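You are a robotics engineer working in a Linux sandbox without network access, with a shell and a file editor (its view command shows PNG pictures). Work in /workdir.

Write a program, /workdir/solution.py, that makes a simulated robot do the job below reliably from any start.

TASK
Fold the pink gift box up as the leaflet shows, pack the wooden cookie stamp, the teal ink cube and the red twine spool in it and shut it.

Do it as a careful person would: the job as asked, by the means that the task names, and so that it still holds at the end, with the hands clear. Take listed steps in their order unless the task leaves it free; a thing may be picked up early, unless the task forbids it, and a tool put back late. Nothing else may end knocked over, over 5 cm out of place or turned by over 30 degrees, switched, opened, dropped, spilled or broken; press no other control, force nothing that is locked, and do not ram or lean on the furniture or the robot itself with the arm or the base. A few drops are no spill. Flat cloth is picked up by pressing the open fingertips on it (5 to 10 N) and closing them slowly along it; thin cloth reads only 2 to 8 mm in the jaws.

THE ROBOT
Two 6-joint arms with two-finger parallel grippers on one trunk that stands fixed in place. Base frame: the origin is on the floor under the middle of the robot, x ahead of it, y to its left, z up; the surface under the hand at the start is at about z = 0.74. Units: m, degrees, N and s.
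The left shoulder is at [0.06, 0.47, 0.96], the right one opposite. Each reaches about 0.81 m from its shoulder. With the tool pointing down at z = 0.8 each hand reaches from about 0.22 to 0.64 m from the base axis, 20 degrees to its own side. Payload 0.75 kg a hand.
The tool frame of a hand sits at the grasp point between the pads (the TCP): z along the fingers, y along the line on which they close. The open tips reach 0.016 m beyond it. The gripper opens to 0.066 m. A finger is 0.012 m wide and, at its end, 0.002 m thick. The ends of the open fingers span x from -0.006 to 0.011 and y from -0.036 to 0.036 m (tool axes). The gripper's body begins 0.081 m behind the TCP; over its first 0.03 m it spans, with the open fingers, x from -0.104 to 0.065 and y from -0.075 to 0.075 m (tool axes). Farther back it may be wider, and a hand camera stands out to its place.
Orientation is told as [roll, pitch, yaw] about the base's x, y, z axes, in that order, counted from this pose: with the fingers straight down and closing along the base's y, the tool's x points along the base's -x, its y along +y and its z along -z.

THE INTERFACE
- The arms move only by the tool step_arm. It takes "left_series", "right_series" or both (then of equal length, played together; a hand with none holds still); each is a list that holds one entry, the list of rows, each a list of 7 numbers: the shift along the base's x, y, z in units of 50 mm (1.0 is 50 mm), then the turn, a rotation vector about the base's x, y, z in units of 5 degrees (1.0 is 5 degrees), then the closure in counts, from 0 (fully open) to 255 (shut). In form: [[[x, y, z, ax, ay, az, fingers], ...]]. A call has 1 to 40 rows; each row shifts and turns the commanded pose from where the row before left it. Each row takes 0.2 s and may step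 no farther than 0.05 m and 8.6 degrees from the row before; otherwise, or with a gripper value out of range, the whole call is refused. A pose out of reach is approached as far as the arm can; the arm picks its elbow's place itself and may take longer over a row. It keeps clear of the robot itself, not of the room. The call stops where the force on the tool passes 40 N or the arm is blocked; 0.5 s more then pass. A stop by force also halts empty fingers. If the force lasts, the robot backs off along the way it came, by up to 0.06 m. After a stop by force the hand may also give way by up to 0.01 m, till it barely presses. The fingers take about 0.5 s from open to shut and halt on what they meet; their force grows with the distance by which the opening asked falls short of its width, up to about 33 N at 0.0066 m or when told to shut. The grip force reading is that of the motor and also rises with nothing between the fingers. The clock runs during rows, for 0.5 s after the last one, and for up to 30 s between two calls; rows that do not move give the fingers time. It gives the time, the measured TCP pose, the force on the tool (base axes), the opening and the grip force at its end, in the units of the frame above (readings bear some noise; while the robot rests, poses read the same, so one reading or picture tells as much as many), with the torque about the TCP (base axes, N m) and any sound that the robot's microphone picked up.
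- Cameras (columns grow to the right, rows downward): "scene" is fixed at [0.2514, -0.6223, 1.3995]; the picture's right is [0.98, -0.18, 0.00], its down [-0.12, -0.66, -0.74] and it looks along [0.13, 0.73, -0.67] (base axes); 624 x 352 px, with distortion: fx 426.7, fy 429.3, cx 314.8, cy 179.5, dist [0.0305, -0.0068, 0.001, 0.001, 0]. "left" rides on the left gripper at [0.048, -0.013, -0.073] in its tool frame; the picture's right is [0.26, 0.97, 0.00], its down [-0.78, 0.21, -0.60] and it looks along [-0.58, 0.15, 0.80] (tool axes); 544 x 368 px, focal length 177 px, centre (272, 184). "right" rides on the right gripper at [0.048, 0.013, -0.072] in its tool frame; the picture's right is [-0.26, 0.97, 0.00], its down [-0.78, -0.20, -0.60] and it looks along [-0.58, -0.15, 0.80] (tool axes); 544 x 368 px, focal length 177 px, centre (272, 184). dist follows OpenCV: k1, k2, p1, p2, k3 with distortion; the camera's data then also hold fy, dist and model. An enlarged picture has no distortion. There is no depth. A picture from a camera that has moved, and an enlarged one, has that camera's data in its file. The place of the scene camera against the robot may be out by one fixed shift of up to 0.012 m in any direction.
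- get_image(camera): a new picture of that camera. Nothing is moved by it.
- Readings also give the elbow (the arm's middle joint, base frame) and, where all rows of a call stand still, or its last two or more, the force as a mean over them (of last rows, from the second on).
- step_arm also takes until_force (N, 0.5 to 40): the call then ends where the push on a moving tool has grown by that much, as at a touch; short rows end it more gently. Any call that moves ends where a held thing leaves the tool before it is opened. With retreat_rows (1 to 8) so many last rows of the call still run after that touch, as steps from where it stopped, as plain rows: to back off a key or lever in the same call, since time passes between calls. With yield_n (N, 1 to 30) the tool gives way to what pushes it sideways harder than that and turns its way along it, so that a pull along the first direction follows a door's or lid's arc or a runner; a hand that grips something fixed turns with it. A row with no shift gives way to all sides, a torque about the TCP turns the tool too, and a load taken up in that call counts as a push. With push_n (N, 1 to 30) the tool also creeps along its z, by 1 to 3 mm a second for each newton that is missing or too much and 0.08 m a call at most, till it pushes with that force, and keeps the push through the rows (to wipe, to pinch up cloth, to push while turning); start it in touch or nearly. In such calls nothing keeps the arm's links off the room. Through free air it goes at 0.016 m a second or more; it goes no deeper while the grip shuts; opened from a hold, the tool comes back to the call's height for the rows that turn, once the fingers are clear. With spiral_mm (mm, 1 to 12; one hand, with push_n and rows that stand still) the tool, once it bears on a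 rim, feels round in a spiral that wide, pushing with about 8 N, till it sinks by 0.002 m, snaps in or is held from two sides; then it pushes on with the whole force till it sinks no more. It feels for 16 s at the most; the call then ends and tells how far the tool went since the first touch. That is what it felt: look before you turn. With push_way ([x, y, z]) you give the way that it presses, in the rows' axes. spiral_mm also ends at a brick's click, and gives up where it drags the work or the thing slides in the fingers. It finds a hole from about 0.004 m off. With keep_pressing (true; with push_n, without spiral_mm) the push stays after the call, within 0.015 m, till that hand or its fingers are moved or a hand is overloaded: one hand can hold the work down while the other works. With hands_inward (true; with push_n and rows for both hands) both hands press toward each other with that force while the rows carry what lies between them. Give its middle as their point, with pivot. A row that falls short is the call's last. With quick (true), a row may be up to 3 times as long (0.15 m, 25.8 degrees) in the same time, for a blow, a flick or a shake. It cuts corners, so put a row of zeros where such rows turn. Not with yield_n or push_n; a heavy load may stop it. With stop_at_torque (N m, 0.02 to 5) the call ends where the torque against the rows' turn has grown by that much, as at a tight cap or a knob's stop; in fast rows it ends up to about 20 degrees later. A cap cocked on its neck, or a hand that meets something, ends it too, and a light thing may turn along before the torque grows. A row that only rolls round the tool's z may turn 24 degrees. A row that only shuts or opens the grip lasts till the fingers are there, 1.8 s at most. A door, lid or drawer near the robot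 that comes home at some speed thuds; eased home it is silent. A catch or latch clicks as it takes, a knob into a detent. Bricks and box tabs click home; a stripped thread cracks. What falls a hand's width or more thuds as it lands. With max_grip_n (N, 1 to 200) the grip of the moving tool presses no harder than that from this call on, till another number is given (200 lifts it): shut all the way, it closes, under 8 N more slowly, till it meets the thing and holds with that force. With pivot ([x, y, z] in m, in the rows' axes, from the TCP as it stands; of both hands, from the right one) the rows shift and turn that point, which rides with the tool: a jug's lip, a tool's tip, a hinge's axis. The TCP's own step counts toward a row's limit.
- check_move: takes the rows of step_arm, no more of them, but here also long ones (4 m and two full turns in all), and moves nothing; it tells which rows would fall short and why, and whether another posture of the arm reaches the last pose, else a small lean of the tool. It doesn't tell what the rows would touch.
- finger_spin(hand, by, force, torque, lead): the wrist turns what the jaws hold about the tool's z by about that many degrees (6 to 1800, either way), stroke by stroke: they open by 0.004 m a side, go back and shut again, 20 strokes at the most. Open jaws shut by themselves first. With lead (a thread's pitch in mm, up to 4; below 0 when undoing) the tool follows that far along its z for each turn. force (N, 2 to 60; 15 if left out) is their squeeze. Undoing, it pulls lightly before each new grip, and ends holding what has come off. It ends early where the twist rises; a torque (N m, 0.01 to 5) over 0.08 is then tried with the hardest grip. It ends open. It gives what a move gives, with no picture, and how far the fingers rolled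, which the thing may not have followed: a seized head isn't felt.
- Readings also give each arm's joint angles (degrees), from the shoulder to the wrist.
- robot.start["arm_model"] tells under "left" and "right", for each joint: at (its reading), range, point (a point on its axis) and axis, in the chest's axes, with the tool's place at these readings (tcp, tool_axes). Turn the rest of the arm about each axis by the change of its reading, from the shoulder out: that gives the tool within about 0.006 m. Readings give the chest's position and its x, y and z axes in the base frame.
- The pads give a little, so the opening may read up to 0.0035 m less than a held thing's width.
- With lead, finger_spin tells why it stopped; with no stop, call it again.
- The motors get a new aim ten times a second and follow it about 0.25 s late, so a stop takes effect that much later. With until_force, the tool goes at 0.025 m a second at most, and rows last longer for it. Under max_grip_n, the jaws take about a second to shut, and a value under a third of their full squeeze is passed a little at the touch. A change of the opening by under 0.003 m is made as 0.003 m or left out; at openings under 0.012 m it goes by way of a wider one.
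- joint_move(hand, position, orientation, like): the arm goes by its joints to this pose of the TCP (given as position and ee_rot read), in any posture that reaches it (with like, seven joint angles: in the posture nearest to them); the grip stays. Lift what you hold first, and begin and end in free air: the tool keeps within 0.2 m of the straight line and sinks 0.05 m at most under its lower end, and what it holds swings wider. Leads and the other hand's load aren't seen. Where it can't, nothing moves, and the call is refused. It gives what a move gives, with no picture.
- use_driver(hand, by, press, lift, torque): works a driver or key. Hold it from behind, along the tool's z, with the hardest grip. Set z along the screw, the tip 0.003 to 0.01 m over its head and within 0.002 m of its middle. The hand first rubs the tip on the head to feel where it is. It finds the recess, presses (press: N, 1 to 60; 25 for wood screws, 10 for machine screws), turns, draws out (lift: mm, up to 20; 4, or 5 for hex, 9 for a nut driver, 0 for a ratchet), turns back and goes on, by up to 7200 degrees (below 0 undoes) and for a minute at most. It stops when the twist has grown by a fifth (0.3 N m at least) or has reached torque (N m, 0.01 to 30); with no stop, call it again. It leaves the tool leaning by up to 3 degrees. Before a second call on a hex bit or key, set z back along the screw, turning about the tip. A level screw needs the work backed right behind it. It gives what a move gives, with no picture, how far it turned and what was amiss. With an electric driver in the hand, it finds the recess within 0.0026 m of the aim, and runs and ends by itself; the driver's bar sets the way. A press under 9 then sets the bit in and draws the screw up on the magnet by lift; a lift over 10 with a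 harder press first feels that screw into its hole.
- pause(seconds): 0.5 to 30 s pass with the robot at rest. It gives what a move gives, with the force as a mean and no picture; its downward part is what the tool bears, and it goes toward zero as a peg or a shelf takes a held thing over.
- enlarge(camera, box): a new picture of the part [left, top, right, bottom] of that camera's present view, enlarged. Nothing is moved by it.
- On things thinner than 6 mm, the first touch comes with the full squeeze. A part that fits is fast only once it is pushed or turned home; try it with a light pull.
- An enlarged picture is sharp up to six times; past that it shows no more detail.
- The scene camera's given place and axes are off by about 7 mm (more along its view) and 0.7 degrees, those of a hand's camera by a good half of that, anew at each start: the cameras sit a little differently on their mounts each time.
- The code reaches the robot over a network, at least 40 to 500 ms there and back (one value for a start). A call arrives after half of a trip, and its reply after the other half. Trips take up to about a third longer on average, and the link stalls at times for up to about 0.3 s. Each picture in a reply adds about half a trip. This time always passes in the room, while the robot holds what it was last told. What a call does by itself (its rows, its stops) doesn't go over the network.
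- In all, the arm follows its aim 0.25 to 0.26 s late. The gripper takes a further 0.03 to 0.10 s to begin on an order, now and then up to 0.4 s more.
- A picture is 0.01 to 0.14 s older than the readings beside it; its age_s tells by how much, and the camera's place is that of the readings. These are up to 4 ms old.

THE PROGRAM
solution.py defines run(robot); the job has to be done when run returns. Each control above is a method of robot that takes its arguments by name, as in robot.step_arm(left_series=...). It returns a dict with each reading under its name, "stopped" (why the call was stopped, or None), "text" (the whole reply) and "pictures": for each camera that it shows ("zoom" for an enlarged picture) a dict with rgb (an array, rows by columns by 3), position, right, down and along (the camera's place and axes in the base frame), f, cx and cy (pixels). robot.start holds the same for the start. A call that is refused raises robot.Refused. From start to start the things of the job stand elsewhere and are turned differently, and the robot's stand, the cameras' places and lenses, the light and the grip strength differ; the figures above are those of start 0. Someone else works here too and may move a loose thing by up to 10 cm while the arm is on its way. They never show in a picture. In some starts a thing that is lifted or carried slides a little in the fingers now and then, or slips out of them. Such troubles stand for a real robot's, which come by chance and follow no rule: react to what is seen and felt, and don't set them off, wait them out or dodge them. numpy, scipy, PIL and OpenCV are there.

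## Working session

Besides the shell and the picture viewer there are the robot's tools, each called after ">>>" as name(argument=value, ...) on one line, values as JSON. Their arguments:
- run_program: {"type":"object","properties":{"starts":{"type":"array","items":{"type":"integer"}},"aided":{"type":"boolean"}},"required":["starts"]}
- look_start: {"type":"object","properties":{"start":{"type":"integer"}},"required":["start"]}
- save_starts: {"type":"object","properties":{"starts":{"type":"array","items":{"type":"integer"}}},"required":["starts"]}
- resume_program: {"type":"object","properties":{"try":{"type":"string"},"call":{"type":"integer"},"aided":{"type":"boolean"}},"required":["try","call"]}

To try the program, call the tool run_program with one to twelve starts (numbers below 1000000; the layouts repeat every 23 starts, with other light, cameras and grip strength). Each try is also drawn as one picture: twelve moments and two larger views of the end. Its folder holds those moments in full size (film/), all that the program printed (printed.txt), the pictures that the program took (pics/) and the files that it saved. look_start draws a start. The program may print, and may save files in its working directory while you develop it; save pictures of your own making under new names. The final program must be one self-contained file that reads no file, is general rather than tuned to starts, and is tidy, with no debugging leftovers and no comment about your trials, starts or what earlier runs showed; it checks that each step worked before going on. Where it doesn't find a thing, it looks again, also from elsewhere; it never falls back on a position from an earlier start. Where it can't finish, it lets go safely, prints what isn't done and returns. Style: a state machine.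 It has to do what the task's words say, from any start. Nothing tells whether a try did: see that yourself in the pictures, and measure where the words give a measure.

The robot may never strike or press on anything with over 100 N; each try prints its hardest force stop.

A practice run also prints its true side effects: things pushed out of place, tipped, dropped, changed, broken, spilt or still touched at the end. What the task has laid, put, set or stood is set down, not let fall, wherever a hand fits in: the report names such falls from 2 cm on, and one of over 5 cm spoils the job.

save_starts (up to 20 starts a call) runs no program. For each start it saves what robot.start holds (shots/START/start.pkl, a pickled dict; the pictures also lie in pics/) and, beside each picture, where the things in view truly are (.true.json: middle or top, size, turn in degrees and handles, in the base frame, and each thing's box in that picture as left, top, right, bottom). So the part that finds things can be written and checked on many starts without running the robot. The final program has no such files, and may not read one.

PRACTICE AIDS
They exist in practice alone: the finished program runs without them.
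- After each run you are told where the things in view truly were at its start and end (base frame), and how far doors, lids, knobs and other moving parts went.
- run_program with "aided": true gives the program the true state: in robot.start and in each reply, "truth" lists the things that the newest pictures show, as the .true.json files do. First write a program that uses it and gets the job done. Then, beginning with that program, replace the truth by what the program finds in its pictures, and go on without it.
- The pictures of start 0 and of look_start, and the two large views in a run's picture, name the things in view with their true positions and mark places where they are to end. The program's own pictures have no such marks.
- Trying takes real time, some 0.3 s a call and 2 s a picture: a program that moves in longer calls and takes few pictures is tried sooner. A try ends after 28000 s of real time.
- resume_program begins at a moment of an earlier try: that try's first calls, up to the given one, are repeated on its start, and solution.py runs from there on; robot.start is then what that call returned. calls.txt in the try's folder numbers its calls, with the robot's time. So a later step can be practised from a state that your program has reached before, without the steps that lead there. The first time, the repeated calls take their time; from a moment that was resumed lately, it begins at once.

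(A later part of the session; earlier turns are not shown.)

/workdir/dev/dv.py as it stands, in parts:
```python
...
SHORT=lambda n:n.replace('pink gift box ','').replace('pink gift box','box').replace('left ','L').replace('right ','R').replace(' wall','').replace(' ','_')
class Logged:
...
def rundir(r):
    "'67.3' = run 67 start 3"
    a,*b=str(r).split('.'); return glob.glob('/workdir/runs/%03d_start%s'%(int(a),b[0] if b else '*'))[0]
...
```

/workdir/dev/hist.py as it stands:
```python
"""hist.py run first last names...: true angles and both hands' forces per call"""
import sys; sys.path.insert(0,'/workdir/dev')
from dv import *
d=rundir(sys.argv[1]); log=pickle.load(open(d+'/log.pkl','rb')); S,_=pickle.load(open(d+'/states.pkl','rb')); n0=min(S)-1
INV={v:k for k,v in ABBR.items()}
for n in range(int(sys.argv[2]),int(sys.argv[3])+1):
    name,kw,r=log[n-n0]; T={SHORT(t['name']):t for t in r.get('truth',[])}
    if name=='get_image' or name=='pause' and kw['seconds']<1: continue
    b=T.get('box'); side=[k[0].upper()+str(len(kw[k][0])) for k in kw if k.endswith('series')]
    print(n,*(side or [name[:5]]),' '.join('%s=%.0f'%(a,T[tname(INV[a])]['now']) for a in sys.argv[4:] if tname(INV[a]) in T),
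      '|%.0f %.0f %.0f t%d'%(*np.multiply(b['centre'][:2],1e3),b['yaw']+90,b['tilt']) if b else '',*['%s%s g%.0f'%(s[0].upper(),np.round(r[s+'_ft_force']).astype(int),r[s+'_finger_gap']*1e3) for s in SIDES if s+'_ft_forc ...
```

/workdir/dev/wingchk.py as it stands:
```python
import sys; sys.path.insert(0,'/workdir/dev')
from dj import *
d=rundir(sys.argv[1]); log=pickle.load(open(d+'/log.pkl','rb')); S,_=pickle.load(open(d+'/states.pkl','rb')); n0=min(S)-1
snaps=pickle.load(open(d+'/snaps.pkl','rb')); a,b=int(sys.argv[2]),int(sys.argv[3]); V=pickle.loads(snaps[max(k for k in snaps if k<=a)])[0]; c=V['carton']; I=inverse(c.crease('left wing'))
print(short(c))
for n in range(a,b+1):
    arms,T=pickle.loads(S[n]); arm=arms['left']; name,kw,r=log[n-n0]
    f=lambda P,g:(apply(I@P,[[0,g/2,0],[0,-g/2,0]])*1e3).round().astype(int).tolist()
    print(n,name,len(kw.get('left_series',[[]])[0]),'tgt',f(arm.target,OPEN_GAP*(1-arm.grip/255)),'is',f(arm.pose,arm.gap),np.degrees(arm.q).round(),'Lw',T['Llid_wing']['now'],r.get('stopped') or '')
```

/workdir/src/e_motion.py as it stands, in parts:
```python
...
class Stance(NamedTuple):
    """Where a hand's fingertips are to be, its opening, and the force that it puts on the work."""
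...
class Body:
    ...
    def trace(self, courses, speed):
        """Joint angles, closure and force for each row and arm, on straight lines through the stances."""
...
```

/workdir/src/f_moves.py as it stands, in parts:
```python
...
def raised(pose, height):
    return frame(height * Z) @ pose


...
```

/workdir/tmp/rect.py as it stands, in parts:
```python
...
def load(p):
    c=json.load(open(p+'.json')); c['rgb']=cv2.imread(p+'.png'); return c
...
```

```bash
cd /workdir; python3 dev/hist.py 84.32 103 118 Lw lid B F Ro; python3 dev/wingchk.py 84.32 103 116; echo; python3 dev/hist.py 84.11 80 105 Lw lid B F Ro; sed -n '103,106p' runs/084_start11/calls.txt
```

```text
103 L40 Lw=19 lid=0 B=-0 |335 188 21 t0 L[1 0 3] g51 R[ 2  2 -1] g66
104 L5 Lw=19 lid=0 B=-0 |335 188 21 t0 L[ 0 -1  2] g51 R[3 1 0] g66
107 L4 Lw=19 lid=0 B=-0 |335 188 21 t0 L[-5  1  4] g51 R[2 2 0] g66
108 L2 Lw=19 lid=0 B=-0 |335 188 21 t0 L[-5  0  4] g51 R[ 2  2 -1] g66
109 L2 Lw=19 lid=0 B=-0 |335 188 21 t0 L[ 7  2 -6] g51 R[1 1 0] g66
110 L2 Lw=19 lid=0 B=-0 |335 188 21 t0 L[-2 -1 -4] g51 R[ 1  1 -1] g66
111 L6 Lw=43 lid=0 B=-0 |336 184 21 t0 L[ 1  1 -4] g2 R[1 2 0] g66
112 L5 Lw=44 lid=0 B=-0 |336 184 21 t0 L[ 1  0 -5] g2 R[ 1  1 -1] g66
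113 L4 Lw=44 lid=0 B=-0 |295 237 -3 t0 L[-6  0  3] g2 R[0 1 0] g66
114 R14 Lw=44 lid=-0 B=-0 Ro=0 |293 239 -3 t0 L[-7 -1  4] g2 R[ -3 -10   2] g66
115 joint  |138 388 27 t172 L[0 0 1] g0 R[1 3 0] g66
116 R1  |119 402 24 t173 L[-1  0 -1] g0 R[0 0 0] g66
117 R2  |77 434 25 t174 L[0 0 0] g0 R[0 1 3] g66
118 R2  |77 434 25 t174 L[ 0  0 -1] g0 R[-3 -6  4] g66
F=3 Lw=19 |340 186 21
103 step_arm 40 tgt [[44, 0, 96], [77, -18, 62]] is [[44, 1, 93], [78, -17, 59]] [-11.  24. 120.  67.  51. 121.] Lw 19.4 
104 step_arm 5 tgt [[45, -12, 85], [80, -12, 50]] is [[45, -11, 84], [81, -11, 48]] [-11.  25. 121.  70.  49. 139.] Lw 19.4 
105 pause 0 tgt [[45, -12, 85], [80, -12, 50]] is [[45, -11, 83], [81, -11, 47]] [-11.  25. 121.  70.  49. 139.] Lw 19.4 
106 get_image 0 tgt [[45, -12, 85], [80, -12, 50]] is [[45, -11, 83], [81, -11, 47]] [-11.  25. 121.  70.  49. 139.] Lw 19.4 
107 step_arm 4 tgt [[29, -12, 38], [64, -12, 3]] is [[30, -12, 38], [66, -12, 2]] [ -9.  33. 119.  77.  46. 131.] Lw 19.4 
108 step_arm 2 tgt [[29, -12, 38], [64, -12, 3]] is [[28, -12, 38], [64, -12, 2]] [ -9.  33. 119.  77.  46. 131.] Lw 19.4 
109 step_arm 2 tgt [[29, -12, 38], [64, -12, 3]] is [[29, -11, 38], [65, -11, 2]] [ -9.  33. 119.  77.  46. 131.] Lw 19.4 
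110 step_arm 2 tgt [[29, -12, 38], [64, -12, 3]] is [[28, -12, 39], [65, -12, 3]] [ -9.  33. 119.  77.  46. 131.] Lw 19.4 
111 step_arm 6 tgt [[25, -12, 25], [25, -12, 25]] is [[22, -11, 28], [23, -11, 26]] [ -5.  33. 118.  78.  45. 134.] Lw 43.1 
112 step_arm 5 tgt [[25, -12, 25], [25, -12, 25]] is [[22, -11, 28], [23, -11, 27]] [ -5.  33. 118.  78.  45. 134.] Lw 43.5 
113 step_arm 4 tgt [[3, -17, 25], [3, -17, 25]] is [[1, -19, 28], [2, -19, 27]] [ -4.  41.  99.  57.  61. 139.] Lw 44.2 
114 step_arm 0 tgt [[3, -17, 25], [3, -17, 25]] is [[1, -19, 28], [2, -19, 27]] [ -4.  41.  98.  56.  62. 139.] Lw 44.1 
115 joint_move 0 tgt [[3, -17, 25], [3, -17, 25]] is [[1, -16, 26], [1, -16, 26]] [ -3.  41.  98.  56.  62. 139.] Lw 44.1 stopped (left hand): the held thing left the tool; the commanded pose is now the measured one
116 step_arm 0 tgt [[3, -17, 25], [3, -17, 25]] is [[1, -16, 26], [1, -16, 26]] [ -3.  41.  98.  56.  62. 139.] Lw 44.1 

80 L40 Lw=21 lid=0 B=-0 |271 186 30 t0 L[ 0 -1  4] g50 R[-2 -1  0] g66
81 L3 Lw=21 lid=0 B=-0 |271 186 30 t0 L[ 1 -1  3] g50 R[-2 -1  0] g66
84 L4 Lw=21 lid=0 B=-0 |271 186 30 t0 L[-4  1  5] g50 R[-2  0  0] g66
85 L2 Lw=21 lid=0 B=-0 |271 186 30 t0 L[2 0 4] g50 R[-1 -1  0] g66
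86 L2 Lw=21 lid=0 B=-0 |271 186 30 t0 L[-3 -2  3] g50 R[-2  0  0] g66
87 L2 Lw=21 lid=0 B=-0 |271 186 30 t0 L[-1 -1 -5] g50 R[-1 -1  0] g66
88 L6 Lw=43 lid=-1 B=-0 |267 187 27 t0 L[-1 -1 -4] g2 R[-1  0 -1] g66
89 L5 Lw=44 lid=-1 B=-0 |267 188 27 t0 L[-2 -1 -3] g2 R[-1  0  0] g66
90 L12 Lw=44 lid=-1 B=-0 |294 246 -5 t0 L[-8  0  4] g2 R[-1 -1  0] g66
91 R14 Lw=44 lid=-1 B=-0 Ro=0 |294 246 -5 t0 L[-7  0  5] g2 R[ -4 -10   3] g66
92 joint Lw=44 lid=-1 B=-0 Ro=0 |294 246 -5 t0 L[-6  1  5] g2 R[ -4 -10   2] g66
93 R1 Lw=44 lid=-1 B=-0 Ro=0 |294 246 -5 t0 L[-6  1  4] g2 R[ -4 -10   2] g66
94 R2 Lw=44 lid=-1 B=0 Ro=-1 |294 246 -5 t0 L[-5  1  4] g2 R[ 0 -2  6] g66
95 R2 Lw=44 lid=-1 B=0 Ro=-1 |294 246 -5 t0 L[-6  2  5] g2 R[ -4 -13  12] g66
96 R3 Lw=44 lid=-1 B=0 Ro=-1 |294 246 -5 t0 L[-6  1  4] g2 R[-2 -4 21] g65
97 L30 Lw=8 Ro=1 |295 244 -5 t1 L[ 1 16  8] g2 R[ 0 -4 25] g66
98 pause Lw=8 Ro=1 |295 244 -5 t1 L[ 2 14  6] g2 R[ 0 -5 24] g66
99 L15 Lw=-16 lid=-2 Ro=-1 |295 244 -5 t0 L[-6  0  3] g2 R[-1 -4 24] g66
100 pause Lw=-17 lid=-2 Ro=-1 |295 244 -5 t0 L[-5  1  3] g2 R[-1 -5 24] g66
101 L3 Lw=-0 lid=-2 Ro=-1 |295 244 -5 t0 L[ 5  3 -4] g2 R[ 0 -4 24] g66
102 L3 Lw=-0 lid=-2 Ro=-1 |295 244 -5 t0 L[0 0 1] g40 R[ 0 -4 25] g66
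103 L3 Lw=-0 Ro=-1 |295 244 -5 t0 L[-4 -2  3] g40 R[-2 -4 24] g66
104 L3 Lw=-0 Ro=-1 |295 244 -5 t0 L[-5 -2  3] g40 R[-1 -5 24] g66
105 L3 Lw=-0 Ro=-1 |295 244 -5 t0 L[0 1 0] g65 R[-2 -4 24] g66
103 199.9 s step_arm
104 201.3 s step_arm
105 203.1 s step_arm
106 204.6 s step_arm
```

View /workdir/runs/084_start32/film.png

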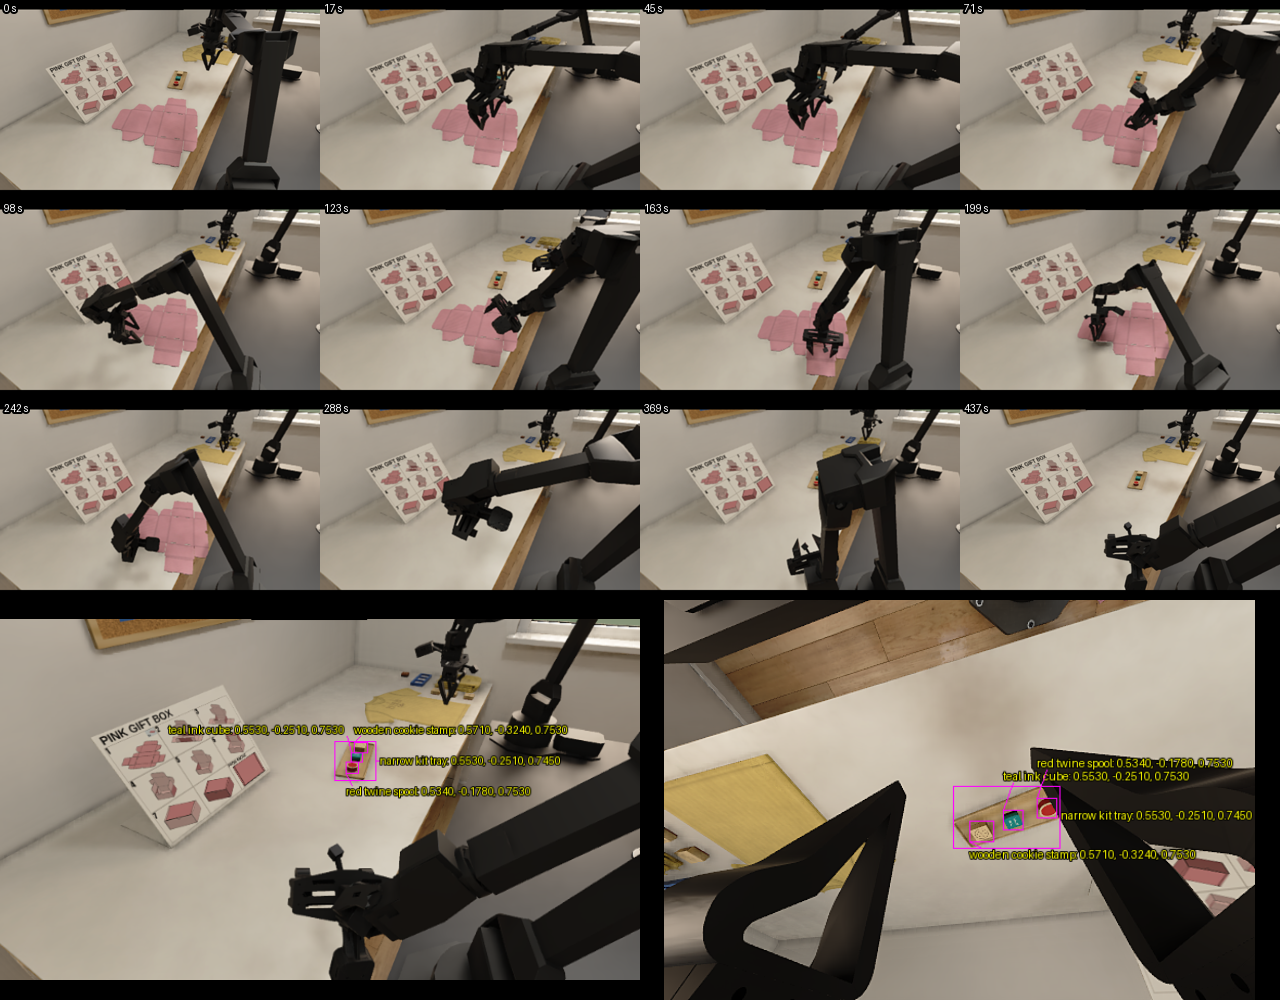

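```bash
cd /workdir; python3 - <<'E'
import sys; sys.path.insert(0,'/workdir/dev')
from dj import *
for run,ns in (('84.32',(113,114,115,116,117)),('84.11',(91,92,93,105,106,107,108))):
    d=rundir(run); log=pickle.load(open(d+'/log.pkl','rb')); S,_=pickle.load(open(d+'/states.pkl','rb'))
    for n in ns:
        name,kw,r=log[n]; a=pickle.loads(S[n])[0]['right']
        print(n,name,{k:np.round(v,2) if name=='joint_move' and k!='hand' else np.shape(v) for k,v in kw.items()},r.get('t'),'R',r.get('right_position'),r.get('right_ee_rot'),r.get('right_joint angles'),'aim',np.degrees(a.aim-a.offset).round(), [(t['centre'],t['tilt']) for t in r.get('truth',[]) if t['name']=='pink gift box'])
    if run=='84.32': print([l for l in log[115][2]['text'].split('\n') if not l.startswith(('left_','right_','chest'))][:8])
E
```

```text
113 step_arm {'left_series': (1, 4, 7)} 243.8 R [0.2955, -0.3005, 0.9957] [0.5, 1.8, -0.6] [34.7, -10.7, 0.0, 114.3, 1.5, 77.6, 34.9] aim [ 35. -11. 114.   1.  78.  35.] [([0.295, 0.237, 0.742], 0)]
114 step_arm {'right_series': (1, 14, 7)} 247.5 R [0.2801, 0.0459, 0.7957] [8.6, 17.1, -82.4] [66.4, 41.3, 0.0, 81.3, 2.1, 38.4, 148.6] aim [ 66.  42.  80.   2.  39. 149.] [([0.293, 0.239, 0.741], 0)]
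115 joint_move {'hand': (), 'position': array([0.28, 0.06, 0.81]), 'orientation': array([  9.5 ,  18.62, -82.81]), 'like': array([ 66.35,  41.58,   0.  ,  80.47,   1.6 ,  38.93, 149.49])} 248.3 R [0.2809, 0.0474, 0.7951] [8.8, 17.4, -82.4] [66.4, 41.5, 0.0, 81.1, 2.0, 38.0, 148.7] aim [ 66.  42.  80.   2.  39. 149.] [([0.138, 0.388, 0.021], 172)]
116 step_arm {'right_series': (1, 1, 7)} 249.3 R [0.2805, 0.0472, 0.795] [8.7, 17.3, -82.5] [66.4, 41.5, 0.0, 81.1, 2.2, 38.1, 148.7] aim [ 66.  42.  80.   2.  39. 149.] [([0.119, 0.402, 0.019], 173)]
117 step_arm {'right_series': (1, 2, 7)} 250.4 R [0.2788, 0.0441, 0.7645] [8.4, 17.2, -82.8] [66.4, 44.5, 0.0, 82.2, 2.4, 34.3, 148.7] aim [ 66.  45.  81.   2.  35. 149.] [([0.077, 0.434, 0.018], 174)]
['t: 248.3', 'heard: thud, thud', 'stopped (left hand): the held thing left the tool; the commanded pose is now the measured one']
91 step_arm {'right_series': (1, 14, 7)} 171.8 R [0.2884, 0.0608, 0.7976] [15.3, 16.5, -73.0] [67.3, 42.6, 0.0, 79.2, -2.8, 35.9, 144.4] aim [ 67.  43.  79.  -3.  36. 145.] [([0.294, 0.246, 0.742], 0)]
92 joint_move {'hand': (), 'position': array([0.29, 0.07, 0.81]), 'orientation': array([ 16.58,  17.88, -73.17]), 'like': array([ 67.23,  42.84,   0.  ,  78.88,  -3.37,  35.97, 145.18])} 172.6 R [0.2889, 0.0615, 0.7978] [15.3, 16.7, -73.2] [67.3, 42.7, 0.0, 79.0, -2.7, 35.8, 144.5] aim [ 67.  43.  79.  -3.  36. 145.] [([0.294, 0.246, 0.742], 0)]
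93 step_arm {'right_series': (1, 1, 7)} 173.4 R [0.289, 0.0617, 0.7979] [15.3, 16.7, -73.2] [67.3, 42.7, 0.0, 79.0, -2.7, 35.8, 144.5] aim [ 67.  43.  79.  -3.  36. 145.] [([0.294, 0.246, 0.742], 0)]
105 step_arm {'left_series': (1, 3, 7)} 203.1 R [0.2886, 0.0605, 0.7648] [14.9, 16.3, -73.3] [67.2, 46.4, 0.0, 78.9, -2.7, 32.7, 144.6] aim [ 67.  41.  78.  -3.  38. 145.] [([0.295, 0.244, 0.742], 0)]
106 step_arm {'left_series': (1, 4, 7)} 204.6 R [0.2886, 0.0606, 0.7648] [14.9, 16.3, -73.3] [67.2, 46.4, 0.0, 78.9, -2.7, 32.7, 144.6] aim [ 67.  41.  78.  -3.  38. 145.] [([0.295, 0.244, 0.742], 0)]
107 step_arm {'right_series': (1, 3, 7)} 205.8 R [0.2886, 0.0606, 0.7648] [14.9, 16.3, -73.3] [67.2, 46.4, 0.0, 78.9, -2.7, 32.7, 144.6] aim [ 67.  41.  78.  -3.  38. 145.] [([0.295, 0.244, 0.742], 0)]
108 step_arm {'right_series': (1, 3, 7)} 207.0 R [0.2886, 0.0606, 0.7648] [14.9, 16.3, -73.3] [67.2, 46.4, 0.0, 78.9, -2.7, 32.7, 144.6] aim [ 67.  41.  78.  -3.  38. 145.] [([0.295, 0.244, 0.742], 0)]
```

```bash
cd /workdir; python3 - <<'E'
import sys; sys.path.insert(0,'/workdir/dev')
from dj import *
d=rundir('84.11'); S,_=pickle.load(open(d+'/states.pkl','rb')); V=pickle.loads(pickle.load(open(d+'/snaps.pkl','rb'))[79])[0]; B=V['body']
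B.arms=pickle.loads(S[103])[0]; B.left,B.right=B.arms['left'],B.arms['right']; a=B.right
P=B.trace({a:[Stance(raised(a.target,h),.066) for h in(.003,.06)]},.1)[a]
print(a.push,np.degrees(a.strain),a.sense); print(np.round([a.row(*p) for p in P],2))
log=pickle.load(open(rundir('84.32')+'/log.pkl','rb'))
for n in (114,115,116,117,120): print(n,log[n][2]['t'],[(SHORT(t['name']),t['centre'],t.get('now')) for t in log[n][2]['truth'] if 'box' in t['name']][:7])
E
cat > solution.py <<'E'
import sys; sys.path.insert(0,'/workdir/dev')
from dj import *
def run(robot):
    R=Logged(robot)
    for k in range(8):
        r=R.get_image(camera='scene') if k else R.step_arm(right_series=[[[0,0,0,0,0,0,0]]])
        b=R.T.get('box',{}); print(r.get('t'),b.get('centre'),b.get('tilt'),R.T['Llid_wing']['now'] if 'Llid_wing' in R.T else '',r.get('left_finger_gap'))
    for k in range(6):
        r=R.pause(seconds=.5); b=R.T.get('box',{}); print(r.get('t'),b.get('centre'),b.get('tilt'),r.get('left_finger_gap'))
E
```

```text
[  0.   0. -18.] [ 0.    1.53  1.1  -0.05  1.12 -0.02] [ 1.    1.    1.    0.16  1.   -1.  ]
[[ 0.19  0.48  0.86  1.13 -0.42 -0.04  0.  ]
 [-0.01 -0.05  0.35 -0.09  0.01 -0.06  0.  ]
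 [ 0.02  0.01  0.41  0.03 -0.05 -0.03  0.  ]
 [ 0.01 -0.01  0.38 -0.   -0.02 -0.03  0.  ]]Traceback (most recent call last):
  File "<stdin>", line 8, in <module>
KeyError: 'centre'
```

>>> resume_program(try="084_start32", call=114, aided=true)

```text
start 32: the program ran to its end; ended at 259 s after 14 calls; force stops 0; side effects: gift box on the floor; picture: runs/085_start32/film.png
truly, at the start (base frame, m): pink gift box middle [0.387, 0.175, 0.741], turned -71.0 degrees; wooden cookie stamp middle [0.571, -0.324, 0.753], turned 14.0 degrees; pink gift box inside top [0.391, 0.176, 0.743], turned -71.0 degrees; teal ink cube middle [0.553, -0.251, 0.753], turned 14.0 degrees; red twine spool middle [0.534, -0.178, 0.753], turned 14.0 degrees; narrow kit tray middle [0.553, -0.251, 0.745], turned 14.0 degrees; pink gift box right front ear middle [0.341, 0.036, 0.741], turned to -0.0 degrees (shut 90.0, open 0.0); pink gift box front wall middle [0.302, 0.146, 0.741], turned to 0.0 degrees (shut 90.0, open 0.0); pink gift box right outer wall middle [0.428, 0.057, 0.741], turned to -0.0 degrees (shut 90.0, open 0.0); pink gift box right wall top middle [0.439, 0.024, 0.741], turned to 0.0 degrees (shut 90.0, open 0.0); pink gift box right inner wall middle [0.45, -0.008, 0.741], turned to 0.0 degrees (shut 90.0, open 0.0); pink gift box left front ear middle [0.265, 0.256, 0.741], turned to -0.0 degrees (shut 90.0, open 0.0); pink gift box right back ear middle [0.509, 0.094, 0.741], turned to 0.0 degrees (shut 90.0, open 0.0); pink gift box back wall middle [0.473, 0.205, 0.741], turned to -0.0 degrees (shut 90.0, open 0.0); pink gift box left outer wall middle [0.347, 0.293, 0.741], turned to -0.0 degrees (shut 90.0, open 0.0); pink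 gift box left wall top middle [0.335, 0.326, 0.741], turned to 0.0 degrees (shut 90.0, open 0.0)
truly, at the end (base frame, m): pink gift box middle [0.158, 0.404, 0.019], turned -63.0 degrees; pink gift box inside top [0.154, 0.402, 0.018], turned -63.0 degrees; gift box leaflet middle [0.864, 0.172, 0.873], turned -89.0 degrees; narrow kit tray middle [0.553, -0.251, 0.745], turned 14.0 degrees
truly, parts that move: pink gift box right front ear turns from 90 (shut) to 0 (open) degrees: -0 at the start, -0 to 0.4 on the way, 0.4 at the end; pink gift box front wall turns from 90 (shut) to 0 (open) degrees: 0 at the start, 0 to 0 on the way, 0 at the end; pink gift box right outer wall turns from 90 (shut) to 0 (open) degrees: -0 at the start, -0 to -0 on the way, 0 at the end; pink gift box right wall top turns from 90 (shut) to 0 (open) degrees: 0 at the start, 0 to 0.1 on the way, 0.1 at the end; pink gift box right inner wall turns from 90 (shut) to 0 (open) degrees: 0 at the start, 0 to 0.1 on the way, 0.1 at the end; pink gift box left front ear turns from 90 (shut) to 0 (open) degrees: -0 at the start, -0 to -0 on the way, 0 at the end; pink gift box right back ear turns from 90 (shut) to 0 (open) degrees: 0 at the start, 0 to 0.4 on the way, 0.4 at the end; pink gift box back wall turns from 90 (shut) to 0 (open) degrees: -0 at the start, -0 to -0 on the way, -0 at the end
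  [1] row 1 (left hand): the held thing left the tool
  [1] SOUND heard thud, thud
248.6 [0.161, 0.402, 0.019] 173 44.1 0.0
None [0.159, 0.404, 0.018] 173 44.1 None
None [0.158, 0.404, 0.019] 173 44.1 None
None [0.158, 0.404, 0.019] 173 44.1 None
None [0.158, 0.404, 0.019] 173 44.1 None
None [0.158, 0.404, 0.019] 173 44.1 None
None [0.158, 0.404, 0.019] 173 44.1 None
None [0.158, 0.404, 0.019] 173 44.1 None
252.6 [0.158, 0.404, 0.019] 173 0.0
253.9 [0.158, 0.404, 0.019] 173 0.0
255.2 [0.158, 0.404, 0.019] 173 0.0
256.4 [0.158, 0.404, 0.019] 173 0.0
257.7 [0.158, 0.404, 0.019] 173 0.0
258.9 [0.158, 0.404, 0.019] 173 0.0
```

```bash
cd /workdir; ls; wc src/*.py
```

```text
ckpt
dev
keep
pics
runs
shots
solution.py
src
start0
tmp
    85    357   2370 src/a_geometry.py
   160   1003   8112 src/b_arm.py
   137    866   6418 src/c_blank.py
   296   1942  15603 src/d_vision.py
    75    550   3952 src/d_witems.py
   281   1693  14106 src/e_motion.py
   617   3647  29554 src/f_moves.py
   467   2230  21811 src/g_job.py
  2118  12288 101926 total
```

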